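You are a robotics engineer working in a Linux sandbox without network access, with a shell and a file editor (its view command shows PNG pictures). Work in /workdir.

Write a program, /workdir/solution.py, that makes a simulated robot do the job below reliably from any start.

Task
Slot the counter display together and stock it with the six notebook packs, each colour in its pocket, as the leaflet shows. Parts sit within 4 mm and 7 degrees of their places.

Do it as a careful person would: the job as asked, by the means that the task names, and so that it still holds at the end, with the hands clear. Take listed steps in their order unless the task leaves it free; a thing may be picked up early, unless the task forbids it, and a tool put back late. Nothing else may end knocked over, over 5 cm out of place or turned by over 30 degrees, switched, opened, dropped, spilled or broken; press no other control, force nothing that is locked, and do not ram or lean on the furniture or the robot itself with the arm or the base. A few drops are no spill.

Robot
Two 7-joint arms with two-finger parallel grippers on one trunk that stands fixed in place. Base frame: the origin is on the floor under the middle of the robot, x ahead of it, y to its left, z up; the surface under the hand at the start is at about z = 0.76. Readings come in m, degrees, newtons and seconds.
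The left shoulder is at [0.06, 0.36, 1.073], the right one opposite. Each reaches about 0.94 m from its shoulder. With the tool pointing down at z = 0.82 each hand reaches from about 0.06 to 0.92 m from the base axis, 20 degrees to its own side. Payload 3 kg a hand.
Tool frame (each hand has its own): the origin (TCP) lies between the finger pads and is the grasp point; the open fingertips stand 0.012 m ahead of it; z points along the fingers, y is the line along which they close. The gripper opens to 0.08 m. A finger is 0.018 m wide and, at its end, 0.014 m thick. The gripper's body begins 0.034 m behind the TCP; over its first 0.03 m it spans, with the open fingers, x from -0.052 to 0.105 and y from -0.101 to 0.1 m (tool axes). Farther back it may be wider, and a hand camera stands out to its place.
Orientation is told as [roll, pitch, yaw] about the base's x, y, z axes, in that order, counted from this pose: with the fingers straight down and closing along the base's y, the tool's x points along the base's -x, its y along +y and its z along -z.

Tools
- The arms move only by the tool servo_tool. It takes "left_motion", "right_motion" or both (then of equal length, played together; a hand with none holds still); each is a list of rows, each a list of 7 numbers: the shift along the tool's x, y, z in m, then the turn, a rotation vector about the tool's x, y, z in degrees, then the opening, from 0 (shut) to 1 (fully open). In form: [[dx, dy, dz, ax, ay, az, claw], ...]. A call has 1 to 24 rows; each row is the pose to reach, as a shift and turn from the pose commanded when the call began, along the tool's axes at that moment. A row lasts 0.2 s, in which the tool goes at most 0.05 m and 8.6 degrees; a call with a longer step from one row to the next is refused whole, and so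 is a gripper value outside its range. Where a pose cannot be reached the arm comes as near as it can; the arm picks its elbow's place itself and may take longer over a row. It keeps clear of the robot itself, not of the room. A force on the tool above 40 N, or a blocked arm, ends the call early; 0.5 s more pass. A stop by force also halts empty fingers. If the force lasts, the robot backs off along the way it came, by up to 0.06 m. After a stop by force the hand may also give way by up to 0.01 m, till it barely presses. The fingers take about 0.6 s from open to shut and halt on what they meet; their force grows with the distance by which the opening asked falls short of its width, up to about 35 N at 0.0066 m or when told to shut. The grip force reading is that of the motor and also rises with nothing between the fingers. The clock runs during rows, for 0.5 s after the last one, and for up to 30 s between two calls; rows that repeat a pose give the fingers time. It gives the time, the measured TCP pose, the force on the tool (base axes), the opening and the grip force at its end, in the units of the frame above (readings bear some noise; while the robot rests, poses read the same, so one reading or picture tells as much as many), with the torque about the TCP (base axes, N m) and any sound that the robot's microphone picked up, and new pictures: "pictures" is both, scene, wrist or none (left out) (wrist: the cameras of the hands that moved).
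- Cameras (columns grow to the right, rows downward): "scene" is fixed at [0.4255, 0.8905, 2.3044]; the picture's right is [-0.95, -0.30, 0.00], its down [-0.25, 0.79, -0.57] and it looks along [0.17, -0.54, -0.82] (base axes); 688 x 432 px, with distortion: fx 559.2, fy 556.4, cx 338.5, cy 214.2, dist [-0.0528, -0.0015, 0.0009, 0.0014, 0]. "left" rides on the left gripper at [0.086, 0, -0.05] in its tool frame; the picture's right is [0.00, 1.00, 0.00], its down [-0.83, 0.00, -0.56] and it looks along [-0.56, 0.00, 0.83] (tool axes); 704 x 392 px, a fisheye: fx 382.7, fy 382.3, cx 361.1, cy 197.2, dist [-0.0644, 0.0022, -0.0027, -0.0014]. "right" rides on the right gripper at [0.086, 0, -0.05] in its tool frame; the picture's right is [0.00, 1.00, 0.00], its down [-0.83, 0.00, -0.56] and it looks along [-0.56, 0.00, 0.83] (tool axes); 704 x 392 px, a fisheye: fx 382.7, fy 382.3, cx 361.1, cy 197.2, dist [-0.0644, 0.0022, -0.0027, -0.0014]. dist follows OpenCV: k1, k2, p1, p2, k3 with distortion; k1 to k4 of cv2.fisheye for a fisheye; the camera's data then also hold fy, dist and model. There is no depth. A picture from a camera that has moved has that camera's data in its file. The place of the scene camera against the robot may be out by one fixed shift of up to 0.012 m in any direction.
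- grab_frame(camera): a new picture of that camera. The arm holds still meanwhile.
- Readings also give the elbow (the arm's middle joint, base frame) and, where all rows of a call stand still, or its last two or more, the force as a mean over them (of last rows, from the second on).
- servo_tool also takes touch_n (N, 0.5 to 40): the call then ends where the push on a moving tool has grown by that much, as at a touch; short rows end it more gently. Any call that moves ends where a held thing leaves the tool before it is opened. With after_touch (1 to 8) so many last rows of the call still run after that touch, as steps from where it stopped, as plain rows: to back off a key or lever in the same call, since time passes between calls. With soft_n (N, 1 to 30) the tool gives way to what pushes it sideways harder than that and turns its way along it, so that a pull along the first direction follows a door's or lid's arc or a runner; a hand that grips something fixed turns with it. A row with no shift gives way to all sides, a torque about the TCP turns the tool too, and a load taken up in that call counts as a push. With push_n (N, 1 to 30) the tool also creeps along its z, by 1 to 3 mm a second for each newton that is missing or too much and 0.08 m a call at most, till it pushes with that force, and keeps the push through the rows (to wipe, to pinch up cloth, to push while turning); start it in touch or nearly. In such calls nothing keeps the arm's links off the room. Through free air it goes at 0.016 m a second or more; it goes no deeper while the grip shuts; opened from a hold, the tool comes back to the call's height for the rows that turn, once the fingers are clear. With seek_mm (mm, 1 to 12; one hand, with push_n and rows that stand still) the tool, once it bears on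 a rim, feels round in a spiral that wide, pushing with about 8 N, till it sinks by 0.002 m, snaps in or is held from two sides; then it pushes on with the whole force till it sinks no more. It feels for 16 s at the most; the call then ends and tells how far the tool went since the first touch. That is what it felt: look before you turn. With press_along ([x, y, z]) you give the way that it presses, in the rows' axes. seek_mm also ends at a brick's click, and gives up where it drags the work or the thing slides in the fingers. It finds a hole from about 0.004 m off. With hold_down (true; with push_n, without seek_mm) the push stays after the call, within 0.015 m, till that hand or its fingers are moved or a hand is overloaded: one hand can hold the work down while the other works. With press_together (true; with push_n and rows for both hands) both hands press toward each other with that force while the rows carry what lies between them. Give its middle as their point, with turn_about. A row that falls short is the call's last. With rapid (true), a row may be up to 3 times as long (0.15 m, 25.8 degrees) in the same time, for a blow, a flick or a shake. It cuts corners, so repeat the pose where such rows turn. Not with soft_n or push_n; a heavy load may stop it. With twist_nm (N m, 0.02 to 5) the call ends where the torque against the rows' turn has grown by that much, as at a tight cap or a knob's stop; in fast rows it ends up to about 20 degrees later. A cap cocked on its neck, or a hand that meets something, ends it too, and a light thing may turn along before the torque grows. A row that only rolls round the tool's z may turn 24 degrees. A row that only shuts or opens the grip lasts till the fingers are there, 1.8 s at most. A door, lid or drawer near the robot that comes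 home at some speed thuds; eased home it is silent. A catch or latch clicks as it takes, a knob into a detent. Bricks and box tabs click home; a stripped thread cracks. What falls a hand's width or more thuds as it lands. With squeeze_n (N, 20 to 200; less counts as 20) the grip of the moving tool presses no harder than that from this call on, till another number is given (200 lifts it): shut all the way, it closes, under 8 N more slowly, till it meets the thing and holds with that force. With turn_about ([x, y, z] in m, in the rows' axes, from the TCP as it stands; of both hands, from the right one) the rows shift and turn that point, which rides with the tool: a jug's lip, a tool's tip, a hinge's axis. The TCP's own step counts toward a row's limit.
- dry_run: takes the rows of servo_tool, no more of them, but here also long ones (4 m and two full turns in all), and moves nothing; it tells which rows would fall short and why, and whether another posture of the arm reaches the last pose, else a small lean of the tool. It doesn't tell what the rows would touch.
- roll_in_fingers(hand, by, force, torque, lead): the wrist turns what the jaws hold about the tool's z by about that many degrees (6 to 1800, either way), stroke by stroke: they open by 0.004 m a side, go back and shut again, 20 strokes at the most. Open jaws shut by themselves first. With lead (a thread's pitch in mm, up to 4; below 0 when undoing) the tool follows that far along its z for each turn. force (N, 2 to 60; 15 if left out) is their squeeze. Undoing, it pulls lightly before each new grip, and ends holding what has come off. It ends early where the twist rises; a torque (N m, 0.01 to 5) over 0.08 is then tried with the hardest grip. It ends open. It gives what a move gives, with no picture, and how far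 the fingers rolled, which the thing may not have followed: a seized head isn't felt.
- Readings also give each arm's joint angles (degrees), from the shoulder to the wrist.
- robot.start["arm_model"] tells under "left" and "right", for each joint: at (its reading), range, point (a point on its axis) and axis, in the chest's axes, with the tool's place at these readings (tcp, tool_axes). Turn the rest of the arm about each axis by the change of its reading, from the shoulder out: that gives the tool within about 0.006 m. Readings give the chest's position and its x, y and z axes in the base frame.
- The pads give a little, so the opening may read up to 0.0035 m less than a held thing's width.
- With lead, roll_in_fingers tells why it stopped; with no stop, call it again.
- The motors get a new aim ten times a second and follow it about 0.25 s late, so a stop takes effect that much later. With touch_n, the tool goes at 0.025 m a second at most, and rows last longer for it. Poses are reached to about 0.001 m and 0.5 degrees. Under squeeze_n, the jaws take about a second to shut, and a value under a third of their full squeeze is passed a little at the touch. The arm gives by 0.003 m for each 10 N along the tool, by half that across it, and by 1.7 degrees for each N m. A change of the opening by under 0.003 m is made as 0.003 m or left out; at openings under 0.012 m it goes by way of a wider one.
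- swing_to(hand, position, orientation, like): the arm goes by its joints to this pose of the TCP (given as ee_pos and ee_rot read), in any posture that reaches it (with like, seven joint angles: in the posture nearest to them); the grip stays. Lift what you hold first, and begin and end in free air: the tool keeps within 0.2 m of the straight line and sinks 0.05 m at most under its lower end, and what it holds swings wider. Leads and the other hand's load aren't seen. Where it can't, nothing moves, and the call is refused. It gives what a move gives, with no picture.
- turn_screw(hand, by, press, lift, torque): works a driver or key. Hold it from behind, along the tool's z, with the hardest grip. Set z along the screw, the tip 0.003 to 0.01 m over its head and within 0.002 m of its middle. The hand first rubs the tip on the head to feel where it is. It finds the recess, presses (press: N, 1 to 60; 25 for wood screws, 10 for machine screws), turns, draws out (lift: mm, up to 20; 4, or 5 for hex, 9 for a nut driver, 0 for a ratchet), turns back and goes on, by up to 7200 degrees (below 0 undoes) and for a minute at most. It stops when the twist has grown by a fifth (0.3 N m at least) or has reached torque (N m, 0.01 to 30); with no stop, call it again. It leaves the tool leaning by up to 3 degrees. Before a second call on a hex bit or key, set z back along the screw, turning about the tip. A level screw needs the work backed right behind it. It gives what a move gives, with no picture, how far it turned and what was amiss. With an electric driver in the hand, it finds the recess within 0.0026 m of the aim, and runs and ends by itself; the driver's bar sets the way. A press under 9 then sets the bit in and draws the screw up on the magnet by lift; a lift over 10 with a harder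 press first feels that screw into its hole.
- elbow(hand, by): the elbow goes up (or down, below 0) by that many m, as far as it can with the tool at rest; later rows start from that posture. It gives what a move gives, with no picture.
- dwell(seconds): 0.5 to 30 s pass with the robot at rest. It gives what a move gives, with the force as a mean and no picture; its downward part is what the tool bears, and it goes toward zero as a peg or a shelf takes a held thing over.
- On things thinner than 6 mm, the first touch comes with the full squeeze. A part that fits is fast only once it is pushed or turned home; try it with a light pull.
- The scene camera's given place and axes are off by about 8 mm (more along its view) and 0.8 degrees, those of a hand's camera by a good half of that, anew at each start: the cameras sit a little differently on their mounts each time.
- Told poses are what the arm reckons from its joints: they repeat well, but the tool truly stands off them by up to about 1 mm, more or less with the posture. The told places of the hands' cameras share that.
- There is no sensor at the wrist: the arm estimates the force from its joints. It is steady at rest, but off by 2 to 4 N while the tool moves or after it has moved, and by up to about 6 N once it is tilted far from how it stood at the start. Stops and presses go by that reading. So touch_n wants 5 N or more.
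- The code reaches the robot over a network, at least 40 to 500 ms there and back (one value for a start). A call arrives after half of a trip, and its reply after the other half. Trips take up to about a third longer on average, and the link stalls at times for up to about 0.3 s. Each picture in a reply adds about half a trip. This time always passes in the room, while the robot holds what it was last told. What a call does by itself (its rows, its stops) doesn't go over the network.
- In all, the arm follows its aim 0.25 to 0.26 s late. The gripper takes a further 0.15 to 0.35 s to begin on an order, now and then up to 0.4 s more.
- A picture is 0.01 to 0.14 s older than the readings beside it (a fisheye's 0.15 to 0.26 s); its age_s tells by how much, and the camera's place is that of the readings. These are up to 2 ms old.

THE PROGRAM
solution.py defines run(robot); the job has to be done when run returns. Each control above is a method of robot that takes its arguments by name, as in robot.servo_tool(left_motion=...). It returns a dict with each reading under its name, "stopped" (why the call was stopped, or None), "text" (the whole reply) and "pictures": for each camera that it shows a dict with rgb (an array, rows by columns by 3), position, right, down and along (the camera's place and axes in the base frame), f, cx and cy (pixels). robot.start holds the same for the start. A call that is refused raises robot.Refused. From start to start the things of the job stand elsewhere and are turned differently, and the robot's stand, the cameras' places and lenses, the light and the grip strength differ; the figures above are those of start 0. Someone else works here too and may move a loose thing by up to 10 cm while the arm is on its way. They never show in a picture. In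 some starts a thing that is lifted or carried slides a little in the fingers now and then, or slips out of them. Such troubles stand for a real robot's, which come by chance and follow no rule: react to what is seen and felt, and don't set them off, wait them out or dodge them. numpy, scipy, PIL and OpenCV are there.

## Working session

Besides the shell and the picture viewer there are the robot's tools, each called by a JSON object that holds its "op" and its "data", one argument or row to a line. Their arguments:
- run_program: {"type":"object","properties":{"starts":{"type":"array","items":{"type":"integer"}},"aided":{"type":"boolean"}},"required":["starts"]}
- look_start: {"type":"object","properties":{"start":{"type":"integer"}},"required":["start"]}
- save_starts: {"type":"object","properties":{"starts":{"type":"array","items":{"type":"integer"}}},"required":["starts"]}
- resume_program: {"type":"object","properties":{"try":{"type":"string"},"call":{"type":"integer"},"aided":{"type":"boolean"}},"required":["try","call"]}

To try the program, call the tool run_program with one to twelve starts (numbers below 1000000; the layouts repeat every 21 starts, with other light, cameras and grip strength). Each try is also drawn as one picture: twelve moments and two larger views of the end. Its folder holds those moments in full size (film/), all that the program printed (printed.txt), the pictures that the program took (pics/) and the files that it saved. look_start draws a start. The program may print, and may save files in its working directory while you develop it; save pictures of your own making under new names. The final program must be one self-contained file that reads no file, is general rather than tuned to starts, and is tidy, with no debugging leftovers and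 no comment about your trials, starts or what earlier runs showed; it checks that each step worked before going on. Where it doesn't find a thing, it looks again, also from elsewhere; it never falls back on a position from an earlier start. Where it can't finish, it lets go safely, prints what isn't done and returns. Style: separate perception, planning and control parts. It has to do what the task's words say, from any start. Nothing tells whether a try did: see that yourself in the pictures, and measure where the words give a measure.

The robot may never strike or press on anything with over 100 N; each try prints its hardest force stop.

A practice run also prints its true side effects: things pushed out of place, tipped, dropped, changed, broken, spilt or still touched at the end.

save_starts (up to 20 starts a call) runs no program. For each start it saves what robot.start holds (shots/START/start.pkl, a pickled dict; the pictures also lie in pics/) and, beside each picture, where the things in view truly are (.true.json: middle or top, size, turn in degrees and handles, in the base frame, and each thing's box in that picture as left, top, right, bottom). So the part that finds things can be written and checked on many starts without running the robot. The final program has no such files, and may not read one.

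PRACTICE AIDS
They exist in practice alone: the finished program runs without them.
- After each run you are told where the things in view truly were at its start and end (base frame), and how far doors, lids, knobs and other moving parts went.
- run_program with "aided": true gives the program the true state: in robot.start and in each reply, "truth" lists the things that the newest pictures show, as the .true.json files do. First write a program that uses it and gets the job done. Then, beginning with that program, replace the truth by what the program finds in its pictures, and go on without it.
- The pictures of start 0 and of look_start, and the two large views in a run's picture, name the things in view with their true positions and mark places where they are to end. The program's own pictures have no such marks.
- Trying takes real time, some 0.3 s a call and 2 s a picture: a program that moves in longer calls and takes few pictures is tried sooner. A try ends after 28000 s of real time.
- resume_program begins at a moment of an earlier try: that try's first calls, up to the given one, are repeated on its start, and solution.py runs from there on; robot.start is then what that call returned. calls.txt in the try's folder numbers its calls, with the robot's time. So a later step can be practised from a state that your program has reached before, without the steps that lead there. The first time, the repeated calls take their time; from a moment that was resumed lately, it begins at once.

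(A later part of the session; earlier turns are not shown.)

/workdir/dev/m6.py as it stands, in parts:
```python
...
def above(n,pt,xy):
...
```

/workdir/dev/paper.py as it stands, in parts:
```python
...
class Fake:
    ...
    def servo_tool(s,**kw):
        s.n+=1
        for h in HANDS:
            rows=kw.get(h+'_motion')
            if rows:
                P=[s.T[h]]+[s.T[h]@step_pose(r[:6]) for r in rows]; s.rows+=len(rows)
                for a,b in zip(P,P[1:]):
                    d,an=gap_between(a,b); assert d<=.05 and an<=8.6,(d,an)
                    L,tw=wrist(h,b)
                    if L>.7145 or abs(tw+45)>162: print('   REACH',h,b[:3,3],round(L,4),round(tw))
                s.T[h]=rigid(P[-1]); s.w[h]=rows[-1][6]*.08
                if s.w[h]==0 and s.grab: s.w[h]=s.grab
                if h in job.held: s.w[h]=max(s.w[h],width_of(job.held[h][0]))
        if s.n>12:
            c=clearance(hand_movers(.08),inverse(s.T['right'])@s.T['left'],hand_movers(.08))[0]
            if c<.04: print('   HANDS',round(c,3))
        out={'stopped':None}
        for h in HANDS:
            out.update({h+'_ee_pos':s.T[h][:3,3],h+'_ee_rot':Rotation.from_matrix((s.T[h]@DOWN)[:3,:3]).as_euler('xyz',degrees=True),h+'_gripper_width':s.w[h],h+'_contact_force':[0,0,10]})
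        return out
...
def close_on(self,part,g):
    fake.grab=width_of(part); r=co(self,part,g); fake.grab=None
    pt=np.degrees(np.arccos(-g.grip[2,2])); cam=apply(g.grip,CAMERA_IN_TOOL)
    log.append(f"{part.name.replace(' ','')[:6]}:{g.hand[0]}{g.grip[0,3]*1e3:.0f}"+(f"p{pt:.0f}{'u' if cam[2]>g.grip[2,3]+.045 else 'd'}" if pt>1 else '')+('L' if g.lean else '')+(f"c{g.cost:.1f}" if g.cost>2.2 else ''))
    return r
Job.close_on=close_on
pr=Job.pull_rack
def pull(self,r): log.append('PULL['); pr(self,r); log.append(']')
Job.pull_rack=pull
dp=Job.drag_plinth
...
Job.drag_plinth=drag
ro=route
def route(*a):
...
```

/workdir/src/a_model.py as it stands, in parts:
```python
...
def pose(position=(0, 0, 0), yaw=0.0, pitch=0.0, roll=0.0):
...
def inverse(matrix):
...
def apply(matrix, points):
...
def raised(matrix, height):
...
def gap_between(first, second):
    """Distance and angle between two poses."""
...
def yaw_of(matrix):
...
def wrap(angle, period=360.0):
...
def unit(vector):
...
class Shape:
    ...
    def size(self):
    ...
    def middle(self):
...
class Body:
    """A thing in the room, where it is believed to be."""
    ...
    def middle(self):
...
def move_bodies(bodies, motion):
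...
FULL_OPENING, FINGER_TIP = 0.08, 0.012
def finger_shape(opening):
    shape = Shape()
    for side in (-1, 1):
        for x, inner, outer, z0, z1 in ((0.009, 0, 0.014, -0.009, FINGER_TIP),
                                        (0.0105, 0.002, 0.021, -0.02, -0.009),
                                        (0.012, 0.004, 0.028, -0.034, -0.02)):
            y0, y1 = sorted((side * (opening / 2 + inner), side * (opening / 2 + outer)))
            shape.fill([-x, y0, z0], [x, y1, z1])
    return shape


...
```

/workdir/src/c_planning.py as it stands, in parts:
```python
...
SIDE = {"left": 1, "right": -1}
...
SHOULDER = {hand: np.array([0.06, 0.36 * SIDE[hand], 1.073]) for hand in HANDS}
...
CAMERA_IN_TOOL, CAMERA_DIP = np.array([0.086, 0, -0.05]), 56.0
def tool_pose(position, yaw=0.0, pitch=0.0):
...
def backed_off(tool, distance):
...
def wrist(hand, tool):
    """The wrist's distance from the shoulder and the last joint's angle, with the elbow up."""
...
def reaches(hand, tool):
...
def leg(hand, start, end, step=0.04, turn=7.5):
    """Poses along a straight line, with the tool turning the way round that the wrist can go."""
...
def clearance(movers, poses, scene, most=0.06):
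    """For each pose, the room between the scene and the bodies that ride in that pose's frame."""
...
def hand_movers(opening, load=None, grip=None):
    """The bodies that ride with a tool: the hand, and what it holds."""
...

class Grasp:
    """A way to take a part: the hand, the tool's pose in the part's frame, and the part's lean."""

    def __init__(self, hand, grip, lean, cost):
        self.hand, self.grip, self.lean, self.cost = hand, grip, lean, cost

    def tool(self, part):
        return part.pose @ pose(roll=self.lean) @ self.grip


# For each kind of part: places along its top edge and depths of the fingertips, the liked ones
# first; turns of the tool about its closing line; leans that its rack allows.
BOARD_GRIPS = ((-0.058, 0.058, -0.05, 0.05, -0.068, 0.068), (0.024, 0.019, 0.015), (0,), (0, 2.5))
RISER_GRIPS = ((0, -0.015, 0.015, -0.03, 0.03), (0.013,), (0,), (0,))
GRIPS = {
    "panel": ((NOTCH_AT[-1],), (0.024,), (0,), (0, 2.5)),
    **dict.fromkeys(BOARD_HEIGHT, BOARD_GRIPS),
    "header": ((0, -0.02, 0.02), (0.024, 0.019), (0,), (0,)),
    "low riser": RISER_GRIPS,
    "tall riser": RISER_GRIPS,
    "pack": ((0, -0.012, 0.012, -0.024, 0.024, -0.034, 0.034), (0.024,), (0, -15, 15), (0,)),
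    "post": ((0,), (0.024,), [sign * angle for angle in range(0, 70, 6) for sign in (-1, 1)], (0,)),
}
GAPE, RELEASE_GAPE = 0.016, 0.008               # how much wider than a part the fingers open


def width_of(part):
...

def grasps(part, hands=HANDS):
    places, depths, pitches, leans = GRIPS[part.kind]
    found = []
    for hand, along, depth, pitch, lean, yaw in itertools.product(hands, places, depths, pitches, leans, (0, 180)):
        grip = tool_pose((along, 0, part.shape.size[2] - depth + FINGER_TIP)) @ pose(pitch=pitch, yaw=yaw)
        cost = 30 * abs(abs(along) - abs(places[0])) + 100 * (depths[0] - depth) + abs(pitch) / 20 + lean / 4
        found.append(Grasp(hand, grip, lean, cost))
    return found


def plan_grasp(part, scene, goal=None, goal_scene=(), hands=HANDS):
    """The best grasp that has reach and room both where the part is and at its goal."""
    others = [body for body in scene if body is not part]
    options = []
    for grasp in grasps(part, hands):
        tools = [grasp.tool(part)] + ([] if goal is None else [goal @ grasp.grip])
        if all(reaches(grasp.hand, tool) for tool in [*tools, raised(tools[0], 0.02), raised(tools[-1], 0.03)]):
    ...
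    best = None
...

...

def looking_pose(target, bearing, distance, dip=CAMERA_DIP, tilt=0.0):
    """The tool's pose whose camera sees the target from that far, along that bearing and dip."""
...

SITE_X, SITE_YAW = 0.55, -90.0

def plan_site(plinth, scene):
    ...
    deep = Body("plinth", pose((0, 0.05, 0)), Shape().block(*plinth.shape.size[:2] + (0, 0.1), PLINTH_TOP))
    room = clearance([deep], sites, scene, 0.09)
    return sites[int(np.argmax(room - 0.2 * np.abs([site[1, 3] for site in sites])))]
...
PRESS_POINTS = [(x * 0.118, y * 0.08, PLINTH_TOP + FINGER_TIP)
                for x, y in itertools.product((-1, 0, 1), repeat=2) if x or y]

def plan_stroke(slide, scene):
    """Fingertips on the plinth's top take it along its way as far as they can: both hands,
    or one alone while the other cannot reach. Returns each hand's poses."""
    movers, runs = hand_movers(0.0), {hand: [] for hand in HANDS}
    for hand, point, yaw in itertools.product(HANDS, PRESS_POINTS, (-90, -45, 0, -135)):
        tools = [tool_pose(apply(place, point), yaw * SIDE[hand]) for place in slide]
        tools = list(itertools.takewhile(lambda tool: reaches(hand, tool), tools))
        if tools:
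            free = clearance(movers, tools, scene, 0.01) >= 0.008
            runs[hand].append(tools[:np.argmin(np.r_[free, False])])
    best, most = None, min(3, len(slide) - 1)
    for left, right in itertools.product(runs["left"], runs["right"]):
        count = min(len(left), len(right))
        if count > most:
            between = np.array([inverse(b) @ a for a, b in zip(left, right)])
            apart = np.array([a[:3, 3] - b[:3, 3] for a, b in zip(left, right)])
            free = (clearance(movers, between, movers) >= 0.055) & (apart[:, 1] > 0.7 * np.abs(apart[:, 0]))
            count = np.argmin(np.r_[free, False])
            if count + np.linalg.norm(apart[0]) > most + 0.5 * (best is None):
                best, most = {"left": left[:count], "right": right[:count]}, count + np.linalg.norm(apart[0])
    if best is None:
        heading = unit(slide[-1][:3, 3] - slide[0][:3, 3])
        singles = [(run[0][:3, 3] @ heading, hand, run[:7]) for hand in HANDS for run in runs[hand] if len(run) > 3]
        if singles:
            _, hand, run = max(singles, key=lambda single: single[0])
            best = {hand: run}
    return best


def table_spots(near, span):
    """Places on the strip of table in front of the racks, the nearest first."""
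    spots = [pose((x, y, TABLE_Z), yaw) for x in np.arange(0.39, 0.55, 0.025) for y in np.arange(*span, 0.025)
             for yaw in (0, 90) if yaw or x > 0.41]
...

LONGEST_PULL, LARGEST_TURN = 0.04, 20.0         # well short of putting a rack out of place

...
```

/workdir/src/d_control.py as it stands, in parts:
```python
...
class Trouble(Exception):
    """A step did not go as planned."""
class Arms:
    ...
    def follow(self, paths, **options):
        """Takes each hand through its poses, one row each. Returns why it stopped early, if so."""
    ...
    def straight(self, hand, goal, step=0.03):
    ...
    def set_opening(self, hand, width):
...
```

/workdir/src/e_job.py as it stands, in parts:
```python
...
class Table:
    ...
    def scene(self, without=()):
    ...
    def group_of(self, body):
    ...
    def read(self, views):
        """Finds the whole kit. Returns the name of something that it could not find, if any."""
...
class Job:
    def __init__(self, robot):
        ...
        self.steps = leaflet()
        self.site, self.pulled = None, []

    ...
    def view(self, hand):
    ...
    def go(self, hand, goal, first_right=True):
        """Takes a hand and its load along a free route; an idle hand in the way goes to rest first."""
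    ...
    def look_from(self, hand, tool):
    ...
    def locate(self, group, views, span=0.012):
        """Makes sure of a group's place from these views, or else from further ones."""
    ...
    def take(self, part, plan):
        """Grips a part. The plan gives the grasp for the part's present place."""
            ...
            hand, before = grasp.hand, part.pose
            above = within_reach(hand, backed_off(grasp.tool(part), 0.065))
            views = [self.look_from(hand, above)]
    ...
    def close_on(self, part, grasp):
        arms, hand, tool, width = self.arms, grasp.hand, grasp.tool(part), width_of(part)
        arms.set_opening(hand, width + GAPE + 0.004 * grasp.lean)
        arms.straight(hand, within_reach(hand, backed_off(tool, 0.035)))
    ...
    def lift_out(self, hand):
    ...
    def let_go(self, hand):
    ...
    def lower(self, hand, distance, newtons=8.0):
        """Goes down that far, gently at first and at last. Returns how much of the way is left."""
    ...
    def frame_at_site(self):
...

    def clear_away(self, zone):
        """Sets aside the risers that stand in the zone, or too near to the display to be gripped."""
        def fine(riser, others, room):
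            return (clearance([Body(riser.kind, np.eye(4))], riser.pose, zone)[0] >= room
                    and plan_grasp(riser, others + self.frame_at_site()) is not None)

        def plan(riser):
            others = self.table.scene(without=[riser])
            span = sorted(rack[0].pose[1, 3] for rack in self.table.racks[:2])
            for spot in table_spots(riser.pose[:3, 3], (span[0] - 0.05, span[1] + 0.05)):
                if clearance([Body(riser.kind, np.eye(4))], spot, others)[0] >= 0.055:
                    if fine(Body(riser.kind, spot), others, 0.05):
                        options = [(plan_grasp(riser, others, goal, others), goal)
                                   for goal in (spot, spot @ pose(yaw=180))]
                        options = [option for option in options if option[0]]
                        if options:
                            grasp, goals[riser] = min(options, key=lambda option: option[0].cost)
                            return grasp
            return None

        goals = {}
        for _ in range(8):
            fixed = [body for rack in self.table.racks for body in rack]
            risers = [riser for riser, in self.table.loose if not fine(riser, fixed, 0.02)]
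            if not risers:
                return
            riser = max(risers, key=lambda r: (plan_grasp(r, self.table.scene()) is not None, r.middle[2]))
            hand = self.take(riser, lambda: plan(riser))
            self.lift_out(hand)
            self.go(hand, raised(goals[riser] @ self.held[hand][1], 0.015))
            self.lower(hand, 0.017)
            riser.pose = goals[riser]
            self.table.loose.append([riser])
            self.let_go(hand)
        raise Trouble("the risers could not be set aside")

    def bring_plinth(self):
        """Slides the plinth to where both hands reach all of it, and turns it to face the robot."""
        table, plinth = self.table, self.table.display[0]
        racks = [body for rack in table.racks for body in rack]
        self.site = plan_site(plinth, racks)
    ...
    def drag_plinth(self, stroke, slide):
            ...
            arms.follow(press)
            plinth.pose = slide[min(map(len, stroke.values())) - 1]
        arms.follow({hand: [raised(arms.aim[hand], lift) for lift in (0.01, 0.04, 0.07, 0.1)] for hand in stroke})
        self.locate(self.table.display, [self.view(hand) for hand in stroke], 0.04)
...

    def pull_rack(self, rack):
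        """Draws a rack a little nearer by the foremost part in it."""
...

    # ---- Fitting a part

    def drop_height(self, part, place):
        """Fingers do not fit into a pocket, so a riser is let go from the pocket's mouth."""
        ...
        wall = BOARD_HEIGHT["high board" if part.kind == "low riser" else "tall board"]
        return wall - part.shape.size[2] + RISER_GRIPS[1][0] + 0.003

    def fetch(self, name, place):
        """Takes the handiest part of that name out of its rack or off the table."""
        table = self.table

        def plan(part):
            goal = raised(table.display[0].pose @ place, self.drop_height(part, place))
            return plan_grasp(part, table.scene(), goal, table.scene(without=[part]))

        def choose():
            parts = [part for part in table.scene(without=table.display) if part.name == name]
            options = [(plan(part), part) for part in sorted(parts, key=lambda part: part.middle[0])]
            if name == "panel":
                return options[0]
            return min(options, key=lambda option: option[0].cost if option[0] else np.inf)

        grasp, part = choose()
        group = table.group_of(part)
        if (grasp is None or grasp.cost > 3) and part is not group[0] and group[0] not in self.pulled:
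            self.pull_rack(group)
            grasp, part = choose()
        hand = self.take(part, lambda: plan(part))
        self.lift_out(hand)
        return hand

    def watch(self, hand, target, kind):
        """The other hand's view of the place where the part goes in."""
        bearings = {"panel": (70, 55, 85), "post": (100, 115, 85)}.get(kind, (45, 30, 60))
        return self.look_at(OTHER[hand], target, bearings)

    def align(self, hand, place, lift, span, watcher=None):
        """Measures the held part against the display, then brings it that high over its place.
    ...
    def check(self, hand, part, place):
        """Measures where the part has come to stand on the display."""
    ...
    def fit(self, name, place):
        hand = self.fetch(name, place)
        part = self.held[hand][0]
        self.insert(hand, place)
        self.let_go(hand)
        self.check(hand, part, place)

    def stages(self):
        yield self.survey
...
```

```bash
cd /workdir; python - <<'EOF'
import re
s=open('src/c_planning.py').read()
i,j=s.index('class Grasp:'),s.index('GAPE, RELEASE_GAPE')
s=s[:i]+'''class Grasp:
    """A way to take a part: the hand, and the tool's pose in the part's frame."""

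    def __init__(self, hand, grip, cost):
        self.hand, self.grip, self.cost = hand, grip, cost


def both_ways(*values):
    return sorted({sign * value for value in values for sign in (-1, 1)})


# For each kind of part: places along its top edge, depths of the fingertips under that edge,
# and turns of the tool about its closing line.
RISER_DEPTH = 0.013
GRIPS = {
    "panel": ((NOTCH_AT[-1],), (0.024,), (0,)),
    **dict.fromkeys([*BOARD_HEIGHT, "header"], (both_ways(0, 0.035, 0.05, 0.058, 0.068), (0.024, 0.018, 0.012), (0,))),
    **dict.fromkeys(["low riser", "tall riser"], (both_ways(0, 0.015, 0.03), (RISER_DEPTH,), both_ways(0, 20))),
    "pack": (both_ways(0, 0.012, 0.024, 0.034), (0.02,), both_ways(0, 15, 30)),
    "post": ((0,), (0.024,), both_ways(*range(0, 70, 6))),
}
'''+s[j:]
i,j=s.index('def grasps('),s.index('def plan_grasp(')
s=s[:i]+'''def grasps(part):
    for hand, along, depth, pitch, yaw in itertools.product(HANDS, *GRIPS[part.kind], (0, 180)):
        grip = tool_pose((along, 0, part.shape.size[2] - depth + FINGER_TIP)) @ pose(pitch=pitch, yaw=yaw)
        camera = apply(grip, CAMERA_IN_TOOL)
        if part.kind == "post":
            poor_view = camera[2] < grip[2, 3] + 0.045
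        else:
            poor_view = camera[0] * along < 0
        yield Grasp(hand, grip, 20 * abs(along) - 100 * depth + abs(pitch) / 20 + 2 * poor_view)


def in_reach(grasp, place):
    """Whether the hand can hold the part there, and a little above."""
    return all(reaches(grasp.hand, raised(place @ grasp.grip, lift)) for lift in (0, 0.035))


'''+s[j:]
i,j=s.index('def plan_grasp('),s.index('def looking_pose(')
s=s[:i]+'''def plan_grasp(part, scene, goal=None, goal_scene=()):
    """The best grasp that has reach and room both where the part is and at its goal."""
    others = [body for body in scene if body is not part]
    places = [part.pose] if goal is None else [part.pose, goal]
    options = [grasp for grasp in grasps(part) if all(in_reach(grasp, place) for place in places)]
    for grasp in options:
        grasp.cost += sum(3 * max(0, wrist(grasp.hand, place @ grasp.grip)[0] - 0.5) for place in places)
    best = None
    for grasp in sorted(options, key=lambda option: option.cost):
        if best and grasp.cost >= best.cost:
            break
        approach = [backed_off(part.pose @ grasp.grip, back) for back in (0, 0.015, 0.03)]
        rooms = [clearance(hand_movers(width_of(part) + GAPE), approach, others).min()]
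        if goal is not None:
            rooms.append(clearance(hand_movers(width_of(part) + RELEASE_GAPE), goal @ grasp.grip, goal_scene)[0])
        grasp.cost += sum(200 * max(0, 0.01 - room) for room in rooms)
        if min(rooms) >= 0.0025 and (best is None or grasp.cost < best.cost):
            best = grasp
    return best


'''+s[j:]
i,j=s.index('def plan_stroke('),s.index('def table_spots(')
s=s[:i]+'''def plan_stroke(slide, scene):
    """Fingertips on the plinth's top take it along its way as far as they can: both hands, or one
    that pulls at its leading rim while there is no room for two. Returns each hand's poses."""
    movers = hand_movers(0.0)

    def runs(hand, points, places):
        for point, yaw in itertools.product(points, (-90, -45, 0, -135)):
            tools = [tool_pose(apply(place, point), yaw * SIDE[hand]) for place in places]
            tools = list(itertools.takewhile(lambda tool: reaches(hand, tool), tools))
            if tools:
                yield tools[:np.argmin(np.r_[clearance(movers, tools, scene, 0.01) >= 0.008, False])]

    options = []
    for left, right in itertools.product(*(runs(hand, PRESS_POINTS, slide) for hand in HANDS)):
        pairs = list(zip(left, right))
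        if len(pairs) >= min(4, len(slide)):
            apart = np.array([a[:3, 3] - b[:3, 3] for a, b in pairs])
            free = clearance(movers, [inverse(b) @ a for a, b in pairs], movers, 0.08) >= 0.07
            count = np.argmin(np.r_[free & (apart[:, 1] > 0.7 * np.abs(apart[:, 0])), False])
            if count >= min(4, len(slide)):
                options.append((count * np.linalg.norm(apart[0]), {"left": left[:count], "right": right[:count]}))
    if not options:
        shift = slide[-1][:3, 3] - slide[0][:3, 3]
        heading = unit(shift @ slide[0][:3, :3])
        point = heading / np.max(np.abs(heading[:2]) / PRESS_POINTS[-1][:2]) + PRESS_POINTS[-1][2] * EZ
        places = [pose(shift * share) @ slide[0] for share in np.linspace(0, 0.8, 16)]
        options = [(len(run) - wrist(hand, run[0])[0], {hand: run})
                   for hand in HANDS for run in runs(hand, [point], places) if len(run) > 3]
    return max(options, key=lambda option: option[0])[1] if options else None


'''+s[j:]
i=s.index('LONGEST_PULL, LARGEST_TURN')
s=s[:i]+'''STAND_PULL, STAND_TURN = 0.04, 20.0             # well short of putting it out of place


def plan_pull(rack, scene):
    """Where a rack is to be drawn so that its parts come within reach. The post stand, which
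    stays there, is drawn only a little and turned to face the arm."""
    base = rack[0]
    origin, yaw = base.pose[:3, 3], yaw_of(base.pose)
    if base.kind == "post stand":
        way = unit((SHOULDER["left" if origin[1] > 0 else "right"] - origin) * (1, 1, 0))
        turn = np.clip(wrap(np.degrees(np.arctan2(way[1], way[0])) + 90 - yaw, 180), -STAND_TURN, STAND_TURN)
        goals = [pose(origin + way * STAND_PULL * share, yaw + turn) for share in (1, 0.75, 0.5, 0.25, 0)]
    else:
        goals = [base.pose @ pose((0, -pull, 0)) for pull in np.arange(0.025, 0.2, 0.01)]
        goals = [goal for goal in goals if all_in_reach(rack, pose((0.008, 0, 0)) @ goal)]
    return next((goal for goal in goals if clearance([Body(base.kind, np.eye(4))], goal, scene)[0] >= 0.008), None)


def all_in_reach(rack, place):
    """Whether the rack's parts could be taken from straight above, were it at that place."""
    motion = place @ inverse(rack[0].pose)
    return all(any(grasp.grip[2, 2] < -0.99 and in_reach(grasp, motion @ part.pose) for grasp in grasps(part))
               for part in rack[1:])
'''
open('src/c_planning.py','w').write(s)

s=open('src/e_job.py').read()
s=s.replace("grasp.tool(part)","part.pose @ grasp.grip").replace(" + 0.004 * grasp.lean","").replace("RISER_GRIPS[1][0]","RISER_DEPTH")
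i,j=s.index('    def pull_rack('),s.index('    # ---- Fitting a part')
s=s[:i]+'''    def slide_rack(self, rack, goal):
        """Slides a rack over the table by the foremost part in it."""
        table = self.table
        self.clear_away([Body(rack[0].kind, goal)])
        handle = min(rack[1:], key=lambda part: part.middle[0])
        hand = self.take(handle, lambda: plan_grasp(handle, table.scene(), goal @ inverse(rack[0].pose) @ handle.pose,
                                                    table.scene(without=rack)))
        motion = goal @ inverse(rack[0].pose)
        self.arms.follow({hand: leg(hand, self.arms.aim[hand], motion @ self.arms.aim[hand], 0.005, 2)})
        move_bodies(rack, motion)
        self.let_go(hand)

    def pull_rack(self, rack):
        goal = plan_pull(rack, self.table.scene(without=[*rack, *(riser for riser, in self.table.loose)]))
        if goal is not None:
            self.homes.setdefault(rack[0], rack[0].pose)
            self.slide_rack(rack, goal)

    def return_racks(self):
        """A rack that was drawn far goes back as soon as its far parts are out."""
        for rack in self.table.racks:
            home = self.homes.get(rack[0])
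            if home is not None and rack[0].kind != "post stand" and rack[1:] and all_in_reach(rack, home):
                if gap_between(rack[0].pose, home)[0] > 0.03:
                    self.slide_rack(rack, home)

'''+s[j:]
s=s.replace("self.site, self.pulled = None, []","self.site, self.homes = None, {}")
s=s.replace('''        if (grasp is None or grasp.cost > 3) and part is not group[0] and group[0] not in self.pulled:
''','''        if name == "post":
            too_far = group[0] not in self.homes and any(g is None or g.cost > 0.5 for g in map(plan, group[1:]))
        else:
            too_far = part is not group[0] and not any(in_reach(g, part.pose) for g in grasps(part))
        if too_far:
''')
s=s.replace('''        self.check(hand, part, place)
''','''        self.check(hand, part, place)
        self.return_racks()
''')
s=s.replace("            plinth.pose = slide[min(map(len, stroke.values())) - 1]\n",'''            hand, tools = next(iter(stroke.items()))
            plinth.pose = (slide[len(tools) - 1] if len(stroke) > 1
                           else pose(tools[-1][:3, 3] - tools[0][:3, 3]) @ plinth.pose)
''')
open('src/e_job.py','w').write(s)
s=open('dev/paper.py').read()
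s=s.replace("+('L' if g.lean else '')","").replace("if g.cost>2.2","if g.cost>1.5")
s=s.replace('''pr=Job.pull_rack
def pull(self,r): log.append('PULL['); pr(self,r); log.append(']')
Job.pull_rack=pull''','''pr=Job.slide_rack
def pull(self,r,g): log.append('SLIDE%.0f/%.0f['%(gap_between(g,r[0].pose)[0]*1e3,gap_between(g,r[0].pose)[1])); pr(self,r,g); log.append(']')
Job.slide_rack=pull''')
open('dev/paper.py','w').write(s)
EOF
cd dev; python paper.py 0 1 18 2>&1 | cut -c1-700
```

```text
0 [ 0.55 -0.05] tallri:r0 lowris:l0 drag1:16/35 drag2:8/35 drag2:10/28 drag2:11/19 drag2:9/9 panel:l57 panel:l57 SLIDE55/0[ lowris:l15 TROUBLE the price board cannot be gripped where it is | 130 calls 50 pics 5s
1 [ 0.55 -0.06] lowris:r0 lowris:r30 drag1:16/20 drag2:5/5 panel:l57 panel:l57 SLIDE75/0[ TROUBLE the price board cannot be gripped where it is | 98 calls 37 pics 3s
18 [0.55 0.06] lowris:l0 lowris:r0 TROUBLE the tall riser cannot be gripped where it is | 31 calls 7 pics 3s
```

```bash
cd /workdir/dev; cat > t6.py <<'EOF'
import sys; sys.argv=['x','1']
exec(open('paper.py').read())
t=job.table; p=t.racks[0][1]; sc=t.scene(without=[p])
for g in grasps(p):
    if g.hand=='left' and abs(g.grip[0,3])<.001:
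        print(g.grip[:3,3],in_reach(g,p.pose),[(b.name,round(c,4)) for b in sc for c in [clearance(hand_movers(.02),p.pose@g.grip,[b])[0]] if c<.01])
EOF
python t6.py
```

```text
1 [ 0.55 -0.06] lowris:r0 lowris:r30 drag1:16/20 drag2:5/5 panel:l57 panel:l57 SLIDE75/0[ TROUBLE the price board cannot be gripped where it is | 98 calls 37 pics 3s
[0.    0.    0.033] True [('board rack', np.float64(0.005)), ('header', np.float64(-0.008)), ('low board', np.float64(-0.008))]
[0.    0.    0.033] True [('board rack', np.float64(0.005)), ('header', np.float64(-0.008)), ('low board', np.float64(-0.008))]
[0.    0.    0.039] True [('header', np.float64(-0.002)), ('low board', np.float64(-0.002))]
[0.    0.    0.039] True [('header', np.float64(-0.002)), ('low board', np.float64(-0.002))]
[0.    0.    0.045] True [('header', np.float64(-0.0)), ('low board', np.float64(0.004))]
[0.    0.    0.045] True [('header', np.float64(-0.0)), ('low board', np.float64(0.004))]
```

```bash
cd /workdir; python - <<'EOF'
s=open('src/c_planning.py').read()
s=s.replace('''GAPE, RELEASE_GAPE = 0.016, 0.008               # how much wider than a part the fingers open
''','')
s=s.replace('''def grasps(part):''','''def gape_for(part):
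    """How far the fingers open round a part."""
    return width_of(part) + (0.01 if width_of(part) < 0.01 else 0.016)


def grasps(part):''')
s=s.replace("width_of(part) + GAPE","gape_for(part)").replace("width_of(part) + RELEASE_GAPE","gape_for(part)")
open('src/c_planning.py','w').write(s)
s=open('src/e_job.py').read()
s=s.replace("width + GAPE","gape_for(part)").replace("width_of(part) + RELEASE_GAPE","gape_for(part)")
open('src/e_job.py','w').write(s)
EOF
cd dev; python paper.py 0 1 2 3 18 2>&1 | cut -c1-700
```

```text
0 [ 0.55 -0.05] tallri:r0 lowris:l0 drag1:16/35 drag2:8/35 drag2:10/28 drag2:11/19 drag2:9/9 panel:l57 panel:l57 SLIDE55/0[ lowris:l15 priceb:l0 ] panel:l57 priceb:l-68c2.0 lowboa:l-68c2.0 highbo:l-68 tallbo:l-35 SLIDE55/0[ header:l0 ] lowris:l0 lowris:l0 tallri:r0 tallri:r0 TROUBLE the blue pack cannot be gripped where it is | 298 calls 124 pics 8s
1 [ 0.55 -0.06] lowris:r0 lowris:r30 drag1:16/20 drag2:5/5 panel:l57 panel:l57 SLIDE75/0[ priceb:l0 ] panel:l57 priceb:l-68c2.0 lowboa:l-68c2.0 highbo:l-68 tallbo:l-35 SLIDE75/0[ header:l0 ] lowris:l0 lowris:r30 tallri:r0 tallri:r0 TROUBLE the blue pack cannot be gripped where it is | 260 calls 111 pics 6s
2 [ 0.55 -0.06] tallri:r0 lowris:r0 drag1:16/45 drag2:9/45 drag2:10/37 drag2:10/28 drag2:14/19 drag2:6/6 panel:l57 panel:l57 SLIDE45/0[ priceb:l0 ] panel:l57 priceb:l-68c2.0 lowboa:l-68c2.0 highbo:l-68 tallbo:l-35 SLIDE45/0[ header:l0 ] lowris:l0 lowris:r0 tallri:r0 tallri:r0 TROUBLE the blue pack cannot be gripped where it is | 297 calls 127 pics 9s
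3 [ 0.55 -0.1 ] tallri:r0 tallri:r0 lowris:l0 drag1:16/20 drag2:5/5 panel:l57 panel:l57 SLIDE55/0[ lowris:l0 priceb:l0 ] panel:l57 priceb:l-68c2.0 lowboa:l-68c2.0 highbo:l-68 tallbo:l-35 SLIDE55/0[ header:l0 ] lowris:l0 lowris:l0 tallri:r0 tallri:r0 TROUBLE the blue pack cannot be gripped where it is | 288 calls 113 pics 6s
18 [0.55 0.06] lowris:l0 lowris:r0 TROUBLE the tall riser cannot be gripped where it is | 31 calls 7 pics 3s
```

```bash
cd /workdir; sed -i 's/return width_of(part) + (0.01 if width_of(part) < 0.01 else 0.016)/return width_of(part) + 0.011/' src/c_planning.py; cd dev; cat > t6.py <<'EOF'
import sys; sys.argv=['x','18']
exec(open('paper.py').read())
t=job.table
for p, in t.loose:
    print(p.name,p.pose[:2,3],yaw_of(p.pose),plan_grasp(p,t.scene()) is not None)
EOF
python t6.py; python paper.py 0 1 2 3 4 5 6 7 8 9 10 11 12 13 14 15 16 17 19 2>&1 | sed -e 's/panel:l57/P/g; s/priceb:l-68c2.0 lowboa:l-68c2.0 highbo:l-68 tallbo:l-35/B4/; s/lowris/lr/g; s/tallri/tr/g; s/ calls.*//' | cut -c1-500
```

```text
18 [0.55 0.06] lowris:l0 lowris:r0 TROUBLE the tall riser cannot be gripped where it is | 31 calls 7 pics 3s
tall riser [ 0.588 -0.258] 76.0 False
tall riser [ 0.449 -0.358] -162.0 True
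low riser [0.49  0.311] 89.99999999999999 True
low riser [ 0.465 -0.164] 0.0 True
0 [ 0.55 -0.05] tr:r0 lr:l0 drag1:16/35 drag2:8/35 drag2:10/28 drag2:11/19 drag2:9/9 P P SLIDE55/0[ lr:l15 priceb:l0 ] P priceb:l-68c2.1 lowboa:l-68c2.1 highbo:l-68 tallbo:l-35 SLIDE55/0[ header:l0 ] lr:l0 lr:l0 tr:r0 tr:r0 bluepa:r0 orange:r-24c2.1 redpac:r0 greenp:r24 pinkpa:r0 purple:r0 post:r0p18u post:r0p18u header:l0 | 439
1 [ 0.55 -0.06] lr:r0 lr:r30 drag1:16/20 drag2:5/5 P P SLIDE75/0[ TROUBLE the price board cannot be gripped where it is | 98
2 [ 0.55 -0.06] tr:r0 lr:r0 drag1:16/45 drag2:9/45 drag2:10/37 drag2:10/28 drag2:14/19 drag2:6/6 P P SLIDE45/0[ TROUBLE the price board cannot be gripped where it is | 128
3 [ 0.55 -0.1 ] tr:r0 tr:r0 lr:l0 drag1:16/20 drag2:5/5 P P SLIDE55/0[ lr:l0 priceb:l-35 ] P priceb:l-68c2.1 TROUBLE the low board cannot be gripped where it is | 169
4 [0.55 0.03] tr:r0 lr:l0 drag1:16/18 drag2:5/5 P P SLIDE55/0[ lr:l0 priceb:l-35 ] P priceb:l-68c2.1 lowboa:l-68c2.1 highbo:l-68 tallbo:l-35 SLIDE55/0[ header:l0 ] lr:l0 lr:l0 tr:l0 tr:r0 bluepa:r0 orange:r0 redpac:r0 greenp:r34p30d pinkpa:r0 purple:r0 post:r0p12u post:r0p12u header:l0 | 420
5 [ 0.55 -0.  ] tr:l0 TROUBLE the low riser cannot be gripped where it is | 23
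6 [ 0.55 -0.1 ] tr:r0 lr:l0 drag1:16/20 drag2:8/8 P P SLIDE55/0[ lr:l0 priceb:l0 ] P priceb:r68c2.5 lowboa:l-68c2.1 highbo:l-68 tallbo:l-35 SLIDE55/0[ header:l0 ] lr:l0 lr:r30 tr:r0 tr:r-30c3.1 bluepa:r0 orange:r-34c2.3 redpac:r0 greenp:r12 pinkpa:r0 purple:r0 post:r0p18u post:r0p24u header:l0 | 421
7 [ 0.55 -0.08] tr:r0 lr:r0 lr:r0p20u drag1:16/19 drag2:5/5 P P P TROUBLE the price board cannot be gripped where it is | 133
8 [ 0.55 -0.02] lr:l0 lr:r0 drag1:16/19 drag2:5/5 P P SLIDE55/0[ TROUBLE the price board cannot be gripped where it is | 102
9 [ 0.55 -0.06] tr:r0 lr:r0 drag1:16/20 drag2:5/5 P P SLIDE65/0[ lr:l0 priceb:l0 ] P priceb:l-68c2.1 lowboa:l-58c2.7 highbo:l-68 tallbo:l-35 SLIDE65/0[ header:l0 ] lr:l0 lr:l0 tr:r0 tr:r0 bluepa:r0 orange:r0 redpac:r0 greenp:r0 pinkpa:r0 purple:r0 SLIDE40/20[ post:r0p24u ] post:r0p18u post:r0p18u header:l0 | 435
10 [0.55 0.07] tr:r0 lr:l0 drag1:16/21 drag2:5/5 P P SLIDE65/0[ lr:l30 priceb:l0 ] P priceb:l-68c2.1 TROUBLE the low board cannot be gripped where it is | 161
11 [ 0.55 -0.09] tr:r0 lr:l0 lr:l0 TROUBLE the tall riser cannot be gripped where it is | 44
12 [0.55 0.03] tr:r0 lr:l0 lr:r-30 drag1:16/21 drag2:5/5 P P SLIDE65/0[ lr:l0 priceb:l0 ] P priceb:l-68c2.1 TROUBLE the low board cannot be gripped where it is | 171
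13 [0.55 0.05] tr:r0 tr:l0 lr:r0 lr:l0 drag1:16/18 drag2:5/5 P P P priceb:l-58c2.7 lowboa:l-68c2.1 highbo:l-68 SLIDE25/0[ header:l0 ] tallbo:l-35 lr:l0 lr:r0c1.5 tr:l0 tr:l-30 bluepa:r0 orange:r0 redpac:r0 greenp:r0 pinkpa:r0 purple:r0 SLIDE40/20[ post:r0p36u ] post:r0p24u post:r0p24u header:l0 | 431
14 [0.55 0.05] tr:l0 lr:r0 lr:r0 TROUBLE the tall riser cannot be gripped where it is | 47
15 [ 0.55 -0.08] tr:r0 lr:l0 lr:l0 drag1:16/17 drag2:5/5 P P SLIDE45/0[ lr:l0 priceb:l-50 ] P priceb:l-68c2.1 lowboa:l-68c2.1 highbo:l-68 tallbo:l-35 SLIDE45/0[ header:l0 ] lr:l15c2.5 TROUBLE the low riser cannot be gripped where it is | 243
16 [ 0.55 -0.09] tr:r0 lr:l0 lr:l0 drag1:16/20 drag2:5/5 P P SLIDE65/0[ lr:l0 priceb:l0 ] P priceb:l-68c2.1 lowboa:l-68c2.1 highbo:l-68 tallbo:l-35 SLIDE65/0[ header:l0 ] lr:l0 TROUBLE the low riser cannot be gripped where it is | 242
17 [0.55 0.05] lr:l0 drag1:16/18 drag2:15/16 P P SLIDE55/0[ lr:l0 priceb:l0 ] P priceb:l-68c2.1 lowboa:l-68c2.1 highbo:l-68 tallbo:l-35 SLIDE55/0[ header:l0 ] lr:l0 TROUBLE the low riser cannot be gripped where it is | 218
   REACH left [ 0.6024 -0.22    0.9614] 0.719 -134
   REACH left [ 0.6024 -0.22    0.9474] 0.7172 -134
   REACH left [ 0.6024 -0.22    0.9334] 0.7157 -134
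   REACH left [ 0.6024 -0.22    0.9314] 0.7155 -134
   REACH left [ 0.6024 -0.22    0.9303] 0.7154 -134
   REACH left [ 0.6024 -0.22    0.9292] 0.7153 -134
   REACH left [ 0.6024 -0.22    0.928 ] 0.7152 -134
   REACH left [ 0.6024 -0.22    0.9269] 0.7151 -134
   REACH left [ 0.6024 -0.22    0.9257] 0.715 -134
   REACH left [ 0.6024 -0.22    0.9246] 0.7149 -134
   REACH left [ 0.6024 -0.22    0.9234] 0.7148 -134
   REACH left [ 0.6024 -0.22    0.9223] 0.7147 -134
   REACH left [ 0.6024 -0.22    0.9212] 0.7146 -134
   REACH left [ 0.6024 -0.22    0.92  ] 0.7145 -134
19 [ 0.55 -0.11] tr:r0 lr:l0 lr:l0 drag1:16/20 drag2:5/5 P P SLIDE75/0[ lr:l0 priceb:l-35 ] P TROUBLE the price board cannot be gripped where it is | 157
```

```bash
cd /workdir; python - <<'EOF'
s=open('src/a_model.py').read()
s=s.replace('''((0.009, 0, 0.014, -0.009, FINGER_TIP),
                                        (0.0105, 0.002, 0.021, -0.02, -0.009),
                                        (0.012, 0.004, 0.028, -0.034, -0.02)):''','''((0.009, 0, 0.017, 0.003, FINGER_TIP),
                                        (0.0095, 0, 0.021, -0.009, 0.003),
                                        (0.0105, 0.002, 0.0265, -0.034, -0.009)):''')
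open('src/a_model.py','w').write(s)
s=open('src/c_planning.py').read()
s=s.replace("(0.02,), both_ways(0, 15, 30))","(0.0175,), both_ways(0, 15, 30))")
s=s.replace("SITE_X, SITE_YAW = 0.55, -90.0","SITE_X, SITE_YAW = 0.53, -90.0")
s=s.replace("room = clearance([deep], sites, scene, 0.09)","room = clearance([deep], sites, scene, 0.06)")
s=s.replace('''def table_spots(''','''def plan_nudge(riser, scene):
    """A riser that has no room for the hand round it is drawn along its length by a fingertip on
    its top, till it has. Returns the hand, its first pose and the shift."""
    others, shape = [body for body in scene if body is not riser], [Body(riser.kind, np.eye(4))]
    top = apply(riser.pose, (0, 0, riser.shape.size[2] + FINGER_TIP))
    for distance in sorted(both_ways(*np.arange(0.02, 0.25, 0.02)), key=abs):
        shifts = [pose(riser.pose[:3, 0] * distance * share) for share in np.linspace(0.1, 1, 10)]
        moved = Body(riser.kind, shifts[-1] @ riser.pose)
        if (moved.middle[0] < TABLE_FRONT or clearance(shape, [s @ riser.pose for s in shifts], others).min() < 0.008
                or plan_grasp(moved, others, least=0.008) is None):
            continue
        for hand, tilt, yaw in itertools.product(sorted(HANDS, key=lambda h: -SIDE[h] * top[1]), (0, 15), range(0, 360, 30)):
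            tool = tool_pose(top, yaw, 0) @ pose(pitch=-tilt)
            path = [tool, *(shift @ tool for shift in shifts)]
            if all(reaches(hand, step) for step in path) and clearance(hand_movers(0), path, others).min() >= 0.008:
                return hand, tool, shifts[-1][:3, 3]
    return None


def table_spots(''')
s=s.replace("for x in np.arange(0.39, 0.55, 0.025)","for x in np.arange(TABLE_FRONT, 0.57, 0.025)")
s=s.replace("SITE_X, SITE_YAW =","TABLE_FRONT = 0.39                              # no thing is set down nearer than this\nSITE_X, SITE_YAW =")
s=s.replace("goal=None, goal_scene=()):","goal=None, goal_scene=(), least=0.002):").replace("if min(rooms) >= 0.0025 and","if min(rooms) >= least and")
open('src/c_planning.py','w').write(s)

s=open('src/e_job.py').read()
i,j=s.index('    def clear_away('),s.index('    def bring_plinth(')
s=s[:i]+'''    def clear_away(self, zone):
        """Sets aside the risers that stand in the zone, or where they could not be gripped later."""
        table, frame, goals = self.table, self.frame_at_site(), {}

        def fine(riser, others, room):
            place = next(place for name, place in self.steps if name == riser.kind)
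            pocket = raised(self.site @ place, self.drop_height(riser))
            return (clearance([Body(riser.kind, np.eye(4))], riser.pose, zone)[0] >= room
                    and any(plan_grasp(riser, others + frame, pocket @ turn, frame) for turn in turns_of(riser)))

        def plan(riser):
            others = table.scene(without=[riser])
            low, high = sorted(rack[0].pose[1, 3] for rack in table.racks[:2])
            for spot in table_spots(riser.pose[:3, 3], (low - 0.08, high + 0.2)):
                if (clearance([Body(riser.kind, np.eye(4))], spot, others + frame)[0] >= 0.05
                        and fine(Body(riser.kind, spot), others, 0.05)):
                    options = [(plan_grasp(riser, others, spot @ turn, others), spot @ turn) for turn in turns_of(riser)]
                    options = [option for option in options if option[0]]
                    if options:
                        grasp, goals[riser] = min(options, key=lambda option: option[0].cost)
                        return grasp
            return None

        for _ in range(12):
            risers = [riser for riser, in table.loose
                      if not fine(riser, table.scene(without=[riser, *table.display]), 0.02)]
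            if not risers:
                return
            free = [riser for riser in risers if plan_grasp(riser, table.scene())]
            if not free:
                self.nudge(risers[0])
                continue
            riser = max(free, key=lambda body: body.middle[2])
            hand = self.take(riser, lambda: plan(riser))
            self.lift_out(hand)
            self.go(hand, raised(goals[riser] @ self.held[hand][1], 0.015))
            self.lower(hand, 0.017)
            riser.pose = goals[riser]
            table.loose.append([riser])
            self.let_go(hand)
        raise Trouble("the risers could not be set aside")

    def nudge(self, riser):
        plan = plan_nudge(riser, self.table.scene())
        if plan is None:
            raise Trouble(f"the {riser.name} is hemmed in")
        hand, tool, shift = plan
        before, group = riser.pose, self.table.group_of(riser)
        self.locate(group, [self.look_from(hand, raised(tool, 0.06))])
        if gap_between(before, riser.pose)[0] < 0.005:
            self.arms.set_opening(hand, 0)
            self.arms.straight(hand, raised(tool, 0.008))
            self.lower(hand, 0.011, 6)
            pressed = raised(self.arms.aim[hand], -0.001)
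            self.arms.follow({hand: [pressed, *leg(hand, pressed, pose(shift) @ pressed, 0.01)]})
            riser.pose = pose(shift) @ riser.pose
            self.arms.straight(hand, raised(self.arms.aim[hand], 0.07))
            self.arms.set_opening(hand, FULL_OPENING)
            self.locate(group, [self.view(hand)], 0.025)

'''+s[j:]
s=s.replace("def drop_height(self, part, place):","def drop_height(self, part):").replace("self.drop_height(part, place)","self.drop_height(part)")
i,j=s.index('    def fetch('),s.index('    def watch(')
s=s[:i]+'''    def fetch(self, name, place):
        """Takes the handiest part of that name. Returns the hand and the place, turned to suit it."""
        table, places = self.table, {}

        def plan(part):
            options = [(plan_grasp(part, table.scene(), raised(table.display[0].pose @ place @ turn, self.drop_height(part)),
                                   table.scene(without=[part])), place @ turn) for turn in turns_of(part)]
            grasp, places[part] = min(options, key=lambda option: cost_of(option[0]))
            return grasp

        def choose():
            parts = [part for part in table.scene(without=table.display) if part.name == name]
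            return min(parts, key=lambda part: (name != "panel" and cost_of(plan(part)), part.middle[0]))

        part = choose()
        group = table.group_of(part)
        if name == "post":
            too_far = group[0] not in self.homes and max(cost_of(plan(post)) for post in group[1:]) > 0.5
        else:
            too_far = part is not group[0] and not any(in_reach(grasp, part.pose) for grasp in grasps(part))
        if too_far:
            self.pull_rack(group)
        elif part is group[0] and plan(part) is None:
            self.clear_away([])
        part = choose()
        hand = self.take(part, lambda: plan(part))
        self.lift_out(hand)
        return hand, places[part]

'''+s[j:]
s=s.replace("        hand = self.fetch(name, place)\n","        hand, place = self.fetch(name, place)\n")
open('src/e_job.py','w').write(s)
s=open('src/c_planning.py').read()
s=s.replace('''def in_reach(''','''def turns_of(part):
    """The turns that leave a part looking the same."""
    return [pose(yaw=yaw) for yaw in ((0, 180) if "riser" in part.kind else (0,))]


def cost_of(grasp):
    return np.inf if grasp is None else grasp.cost


def in_reach(''')
open('src/c_planning.py','w').write(s)
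s=open('dev/paper.py').read()
s=s.replace("ro=route","nu=Job.nudge\ndef nudge(self,r): b=r.pose; nu(self,r); log.append('NUDGE%.0f'%(gap_between(b,r.pose)[0]*1e3))\nJob.nudge=nudge\nro=route")
s=s.replace("print('   REACH',h,b[:3,3],round(L,4),round(tw))","log.append('REACH') if log[-1:]!=['REACH'] else 0")
open('dev/paper.py','w').write(s)
EOF
cd dev; cat > pp.sh <<'EOF'
F='s/panel:l57/P/g; s/priceb:l-68c2.. lowboa:l-68c2.. highbo:l-68 tallbo:l-35/B4/; s/lowris/lr/g; s/tallri/tr/g; s/ calls.*pics//; s/bluepa:r0 //; s/redpac:r0 //; s/pinkpa:r0 purple:r0 //; s/header:l0/H/g; s/orange:r0 //; s/greenp:r0 //; s/SLIDE/S/g; s/drag/d/g'
(python paper.py 0 1 2 3 4 5 6 7 8 9 > /tmp/p1 2>&1 &  python paper.py 10 11 12 13 14 15 16 17 18 19 >/tmp/p2 2>&1; wait); cat /tmp/p1 /tmp/p2 | sed -e "$F" | cut -c1-400
EOF
OMP_NUM_THREADS=1 bash pp.sh
```

```text
0 [ 0.53 -0.05] tr:r0 lr:l0 d1:16/35 d2:8/35 d2:10/28 d2:12/19 d2:8/8 P P S55/0[ lr:l15 priceb:l0 ] P priceb:l-68c1.8 lowboa:l-68c1.8 highbo:l-68 tallbo:l-35 S55/0[ H ] lr:l0 lr:l-30 tr:r0 tr:r0 orange:r-24c2.5 greenp:r24 post:r0p18u post:r0p18u H | 439 16s
1 [ 0.53 -0.06] lr:r0 lr:l0 d1:16/22 d2:6/6 P P S75/0[ lr:l0 priceb:l0 ] P priceb:l-68c1.8 lowboa:l-68c1.8 highbo:l-68 tallbo:l-35 S75/0[ H ] lr:l0 lr:r0 tr:r0 tr:r0 S40/9[ post:r0p42u ] post:r0p30u post:r0p30u H | 430 12s
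2 [ 0.53 -0.06] tr:r0 lr:l0 d1:16/45 d2:11/45 d2:8/35 d2:10/28 d2:17/19 d2:3/3 P P S45/0[ lr:l0 priceb:l0 ] P priceb:l-68c1.8 lowboa:l-68c1.8 highbo:l-68 tallbo:l-35 S45/0[ H ] lr:l0 lr:l0 tr:r0 tr:r0 orange:r-34c2.6 post:r0p12u post:r0p18u H | 447 15s
3 [ 0.53 -0.07] tr:r0 lr:r0 d1:16/22 d2:6/6 P P S55/0[ priceb:l0 ] P priceb:l-68c1.8 lowboa:l-68c1.8 highbo:l-68 tallbo:l-35 S55/0[ H ] lr:l0 lr:r0 tr:r0 tr:r0 S40/20[ REACH post:r0p66uc2.0 ] post:r0p18u post:r0p24u H | 416 12s
4 [0.53 0.03] tr:r0 lr:l0 lr:l0 d1:16/20 d2:5/5 P P S55/0[ lr:l0 priceb:l0 ] P priceb:l-68c1.8 lowboa:l-68c1.8 highbo:l-68 tallbo:l-35 S55/0[ H ] lr:l0 lr:l-30 tr:r0 tr:r15 greenp:r34p30d post:r0p12u post:r0p12u H | 431 14s
5 [ 0.53 -0.  ] tr:l0 NUDGE60 d1:16/31 d2:4/23 d2:13/20 d2:8/8 P P S55/0[ tr:l0 priceb:l0 ] P priceb:l-68c1.8 lowboa:l-68c1.8 highbo:l-68 tallbo:l-35 S55/0[ H ] lr:l-30 lr:r-15c1.8 tr:l0 tr:r0 orange:r-12c2.3 greenp:r34 post:r0p18u post:r0p24u H | 431 16s
6 [ 0.53 -0.1 ] tr:r0 lr:l0 lr:l0 d1:16/22 d2:8/8 P P S55/0[ lr:l0 priceb:l0 ] P priceb:l-68c1.8 lowboa:l-68c1.8 highbo:l-68 tallbo:l-35 S55/0[ H ] lr:l0 lr:r-30 tr:r0 tr:r-30 orange:r-34c2.7 greenp:r12 post:r0p18u post:r0p24u H | 433 16s
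7 [ 0.53 -0.06] tr:r0 lr:r0 lr:r30c2.7 d1:16/21 d2:5/5 P P P priceb:l-68c1.8 lowboa:l-68c1.8 highbo:l-68 S35/0[ H ] tallbo:l-35 S35/0[ H ] lr:r0 lr:r-30c1.7 tr:r0 tr:r-30 TROUBLE the green pack cannot be gripped where it is | 322 13s
8 [ 0.53 -0.02] lr:l0 lr:r0 d1:16/21 d2:5/5 P P S55/0[ lr:l0 priceb:l0 ] P priceb:l-68c1.8 lowboa:l-68c1.8 highbo:l-68 tallbo:l-35 S55/0[ H ] lr:l0 lr:r0 tr:r0 tr:r0 post:r0p30u post:r0p36u H | 421 14s
9 [ 0.53 -0.06] tr:r0 lr:r0 d1:16/21 d2:5/5 P P S65/0[ lr:l0 priceb:l0 ] P priceb:l-68c1.8 lowboa:l-68c1.8 highbo:l-68 tallbo:l-35 S65/0[ H ] lr:l0 lr:r-15 tr:r0 tr:r0 S40/20[ post:r0p24u ] post:r0p18u post:r0p18u H | 429 12s
10 [0.53 0.07] tr:r0 lr:l0 d1:16/22 d2:6/6 P P S65/0[ lr:l30 priceb:l0 ] P priceb:l-68c1.8 lowboa:l-68c1.8 highbo:l-68 tallbo:l-35 S65/0[ H ] lr:l0 lr:l-15 tr:r0 tr:r-15c2.0 post:r0p30u post:r0p30u H | 423 13s
11 [ 0.53 -0.09] tr:r0 lr:l0 lr:l0 NUDGE60 tr:r30c1.7 d1:16/63 d2:14/46 d2:7/33 d2:8/27 d2:13/20 d2:8/8 P P S65/0[ lr:l0 priceb:l0 ] P priceb:l-68c1.8 lowboa:l-68c1.8 highbo:l-68 tallbo:l-35 S65/0[ H ] lr:l0 lr:l0 tr:r0 tr:r0 TROUBLE the orange pack cannot be gripped where it is | 350 16s
12 [0.53 0.03] tr:r0 lr:l0 lr:l0 d1:16/23 d2:6/6 P P S65/0[ lr:l0 priceb:l0 ] P priceb:l-68c1.8 lowboa:l-68c1.8 highbo:l-68 tallbo:l-35 S65/0[ H ] lr:l0 lr:l0 tr:r0 tr:r-30 S40/20[ post:r0p42dc2.8 ] post:r0p30u post:r0p30u H | 445 15s
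13 [0.53 0.04] tr:l0 lr:r0 lr:l0 d1:16/20 d2:5/5 P P P priceb:l-68c1.8 lowboa:l-68c1.8 highbo:l-68 S25/0[ H ] tallbo:l-35 lr:r0 lr:l0c1.5 tr:l-30 tr:r15c3.8 S40/20[ post:r0p36u ] post:r0p24u post:r0p24u H | 417 15s
14 [0.53 0.05] tr:l0 lr:r0 lr:r0 NUDGE60 d1:16/24 d2:6/6 P P S45/0[ priceb:l-35 ] P priceb:l-68c1.8 lowboa:l-68c1.8 highbo:l-68 tallbo:l-35 S45/0[ H ] lr:r0 lr:r-30 tr:l0 tr:r30c1.6 orange:r-12c2.3 greenp:r34 post:r0p18u post:r0p18u H | 429 15s
15 [ 0.53 -0.08] tr:r0 lr:l0 lr:r0p20u d1:16/19 d2:5/5 P P S45/0[ priceb:l0 ] P priceb:l-68c1.8 lowboa:l-68c1.8 highbo:l-68 tallbo:l-35 S45/0[ H ] lr:r0 lr:l0c1.8 tr:r0 tr:r-30 S40/13[ post:r0p24u ] post:r0p18u post:r0p18u H | 428 14s
16 [ 0.53 -0.07] tr:r0 lr:l0 lr:r0 d1:16/22 d2:6/6 P P S65/0[ lr:l0 priceb:l0 ] P priceb:l-68c1.8 lowboa:l-68c1.8 highbo:l-68 tallbo:l-35 S65/0[ H ] lr:l0 lr:r-15 tr:r0 tr:r0 S40/20[ REACH post:r0p54u ] REACH post:r0p12u post:r0p12u H | 437 13s
17 [0.53 0.05] lr:r-15 d1:16/24 d2:16/16 P P S55/0[ lr:l0 priceb:l0 ] P priceb:l-68c1.8 lowboa:l-68c1.8 highbo:l-68 tallbo:l-35 S55/0[ H ] lr:l0 lr:r-15 tr:r0 tr:r0 S40/15[ post:r0p30u ] post:r0p24u post:r0p24u H | 418 11s
18 [0.53 0.03] lr:l0 lr:r0 NUDGE120 d2:25/25 P P P priceb:l-68c1.8 lowboa:l-68c1.9 highbo:l-68 S25/0[ H ] tallbo:l-35 lr:l-30c1.7 lr:r-30c1.7 tr:r0 tr:r-30c1.6 S40/20[ TROUBLE the post cannot be gripped where it is | 345 12s
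19 [ 0.53 -0.1 ] tr:r0 lr:l0 lr:l0 d1:16/22 d2:6/6 P P S75/0[ lr:l-30 lr:l0 priceb:l0 ] P priceb:l-68c1.8 lowboa:l-68c1.8 highbo:l-68 tallbo:l-35 S75/0[ H ] lr:l0 lr:r-15 tr:r0 tr:r30 greenp:r24 post:r0p24u post:r0p24u H | 447 14s
```

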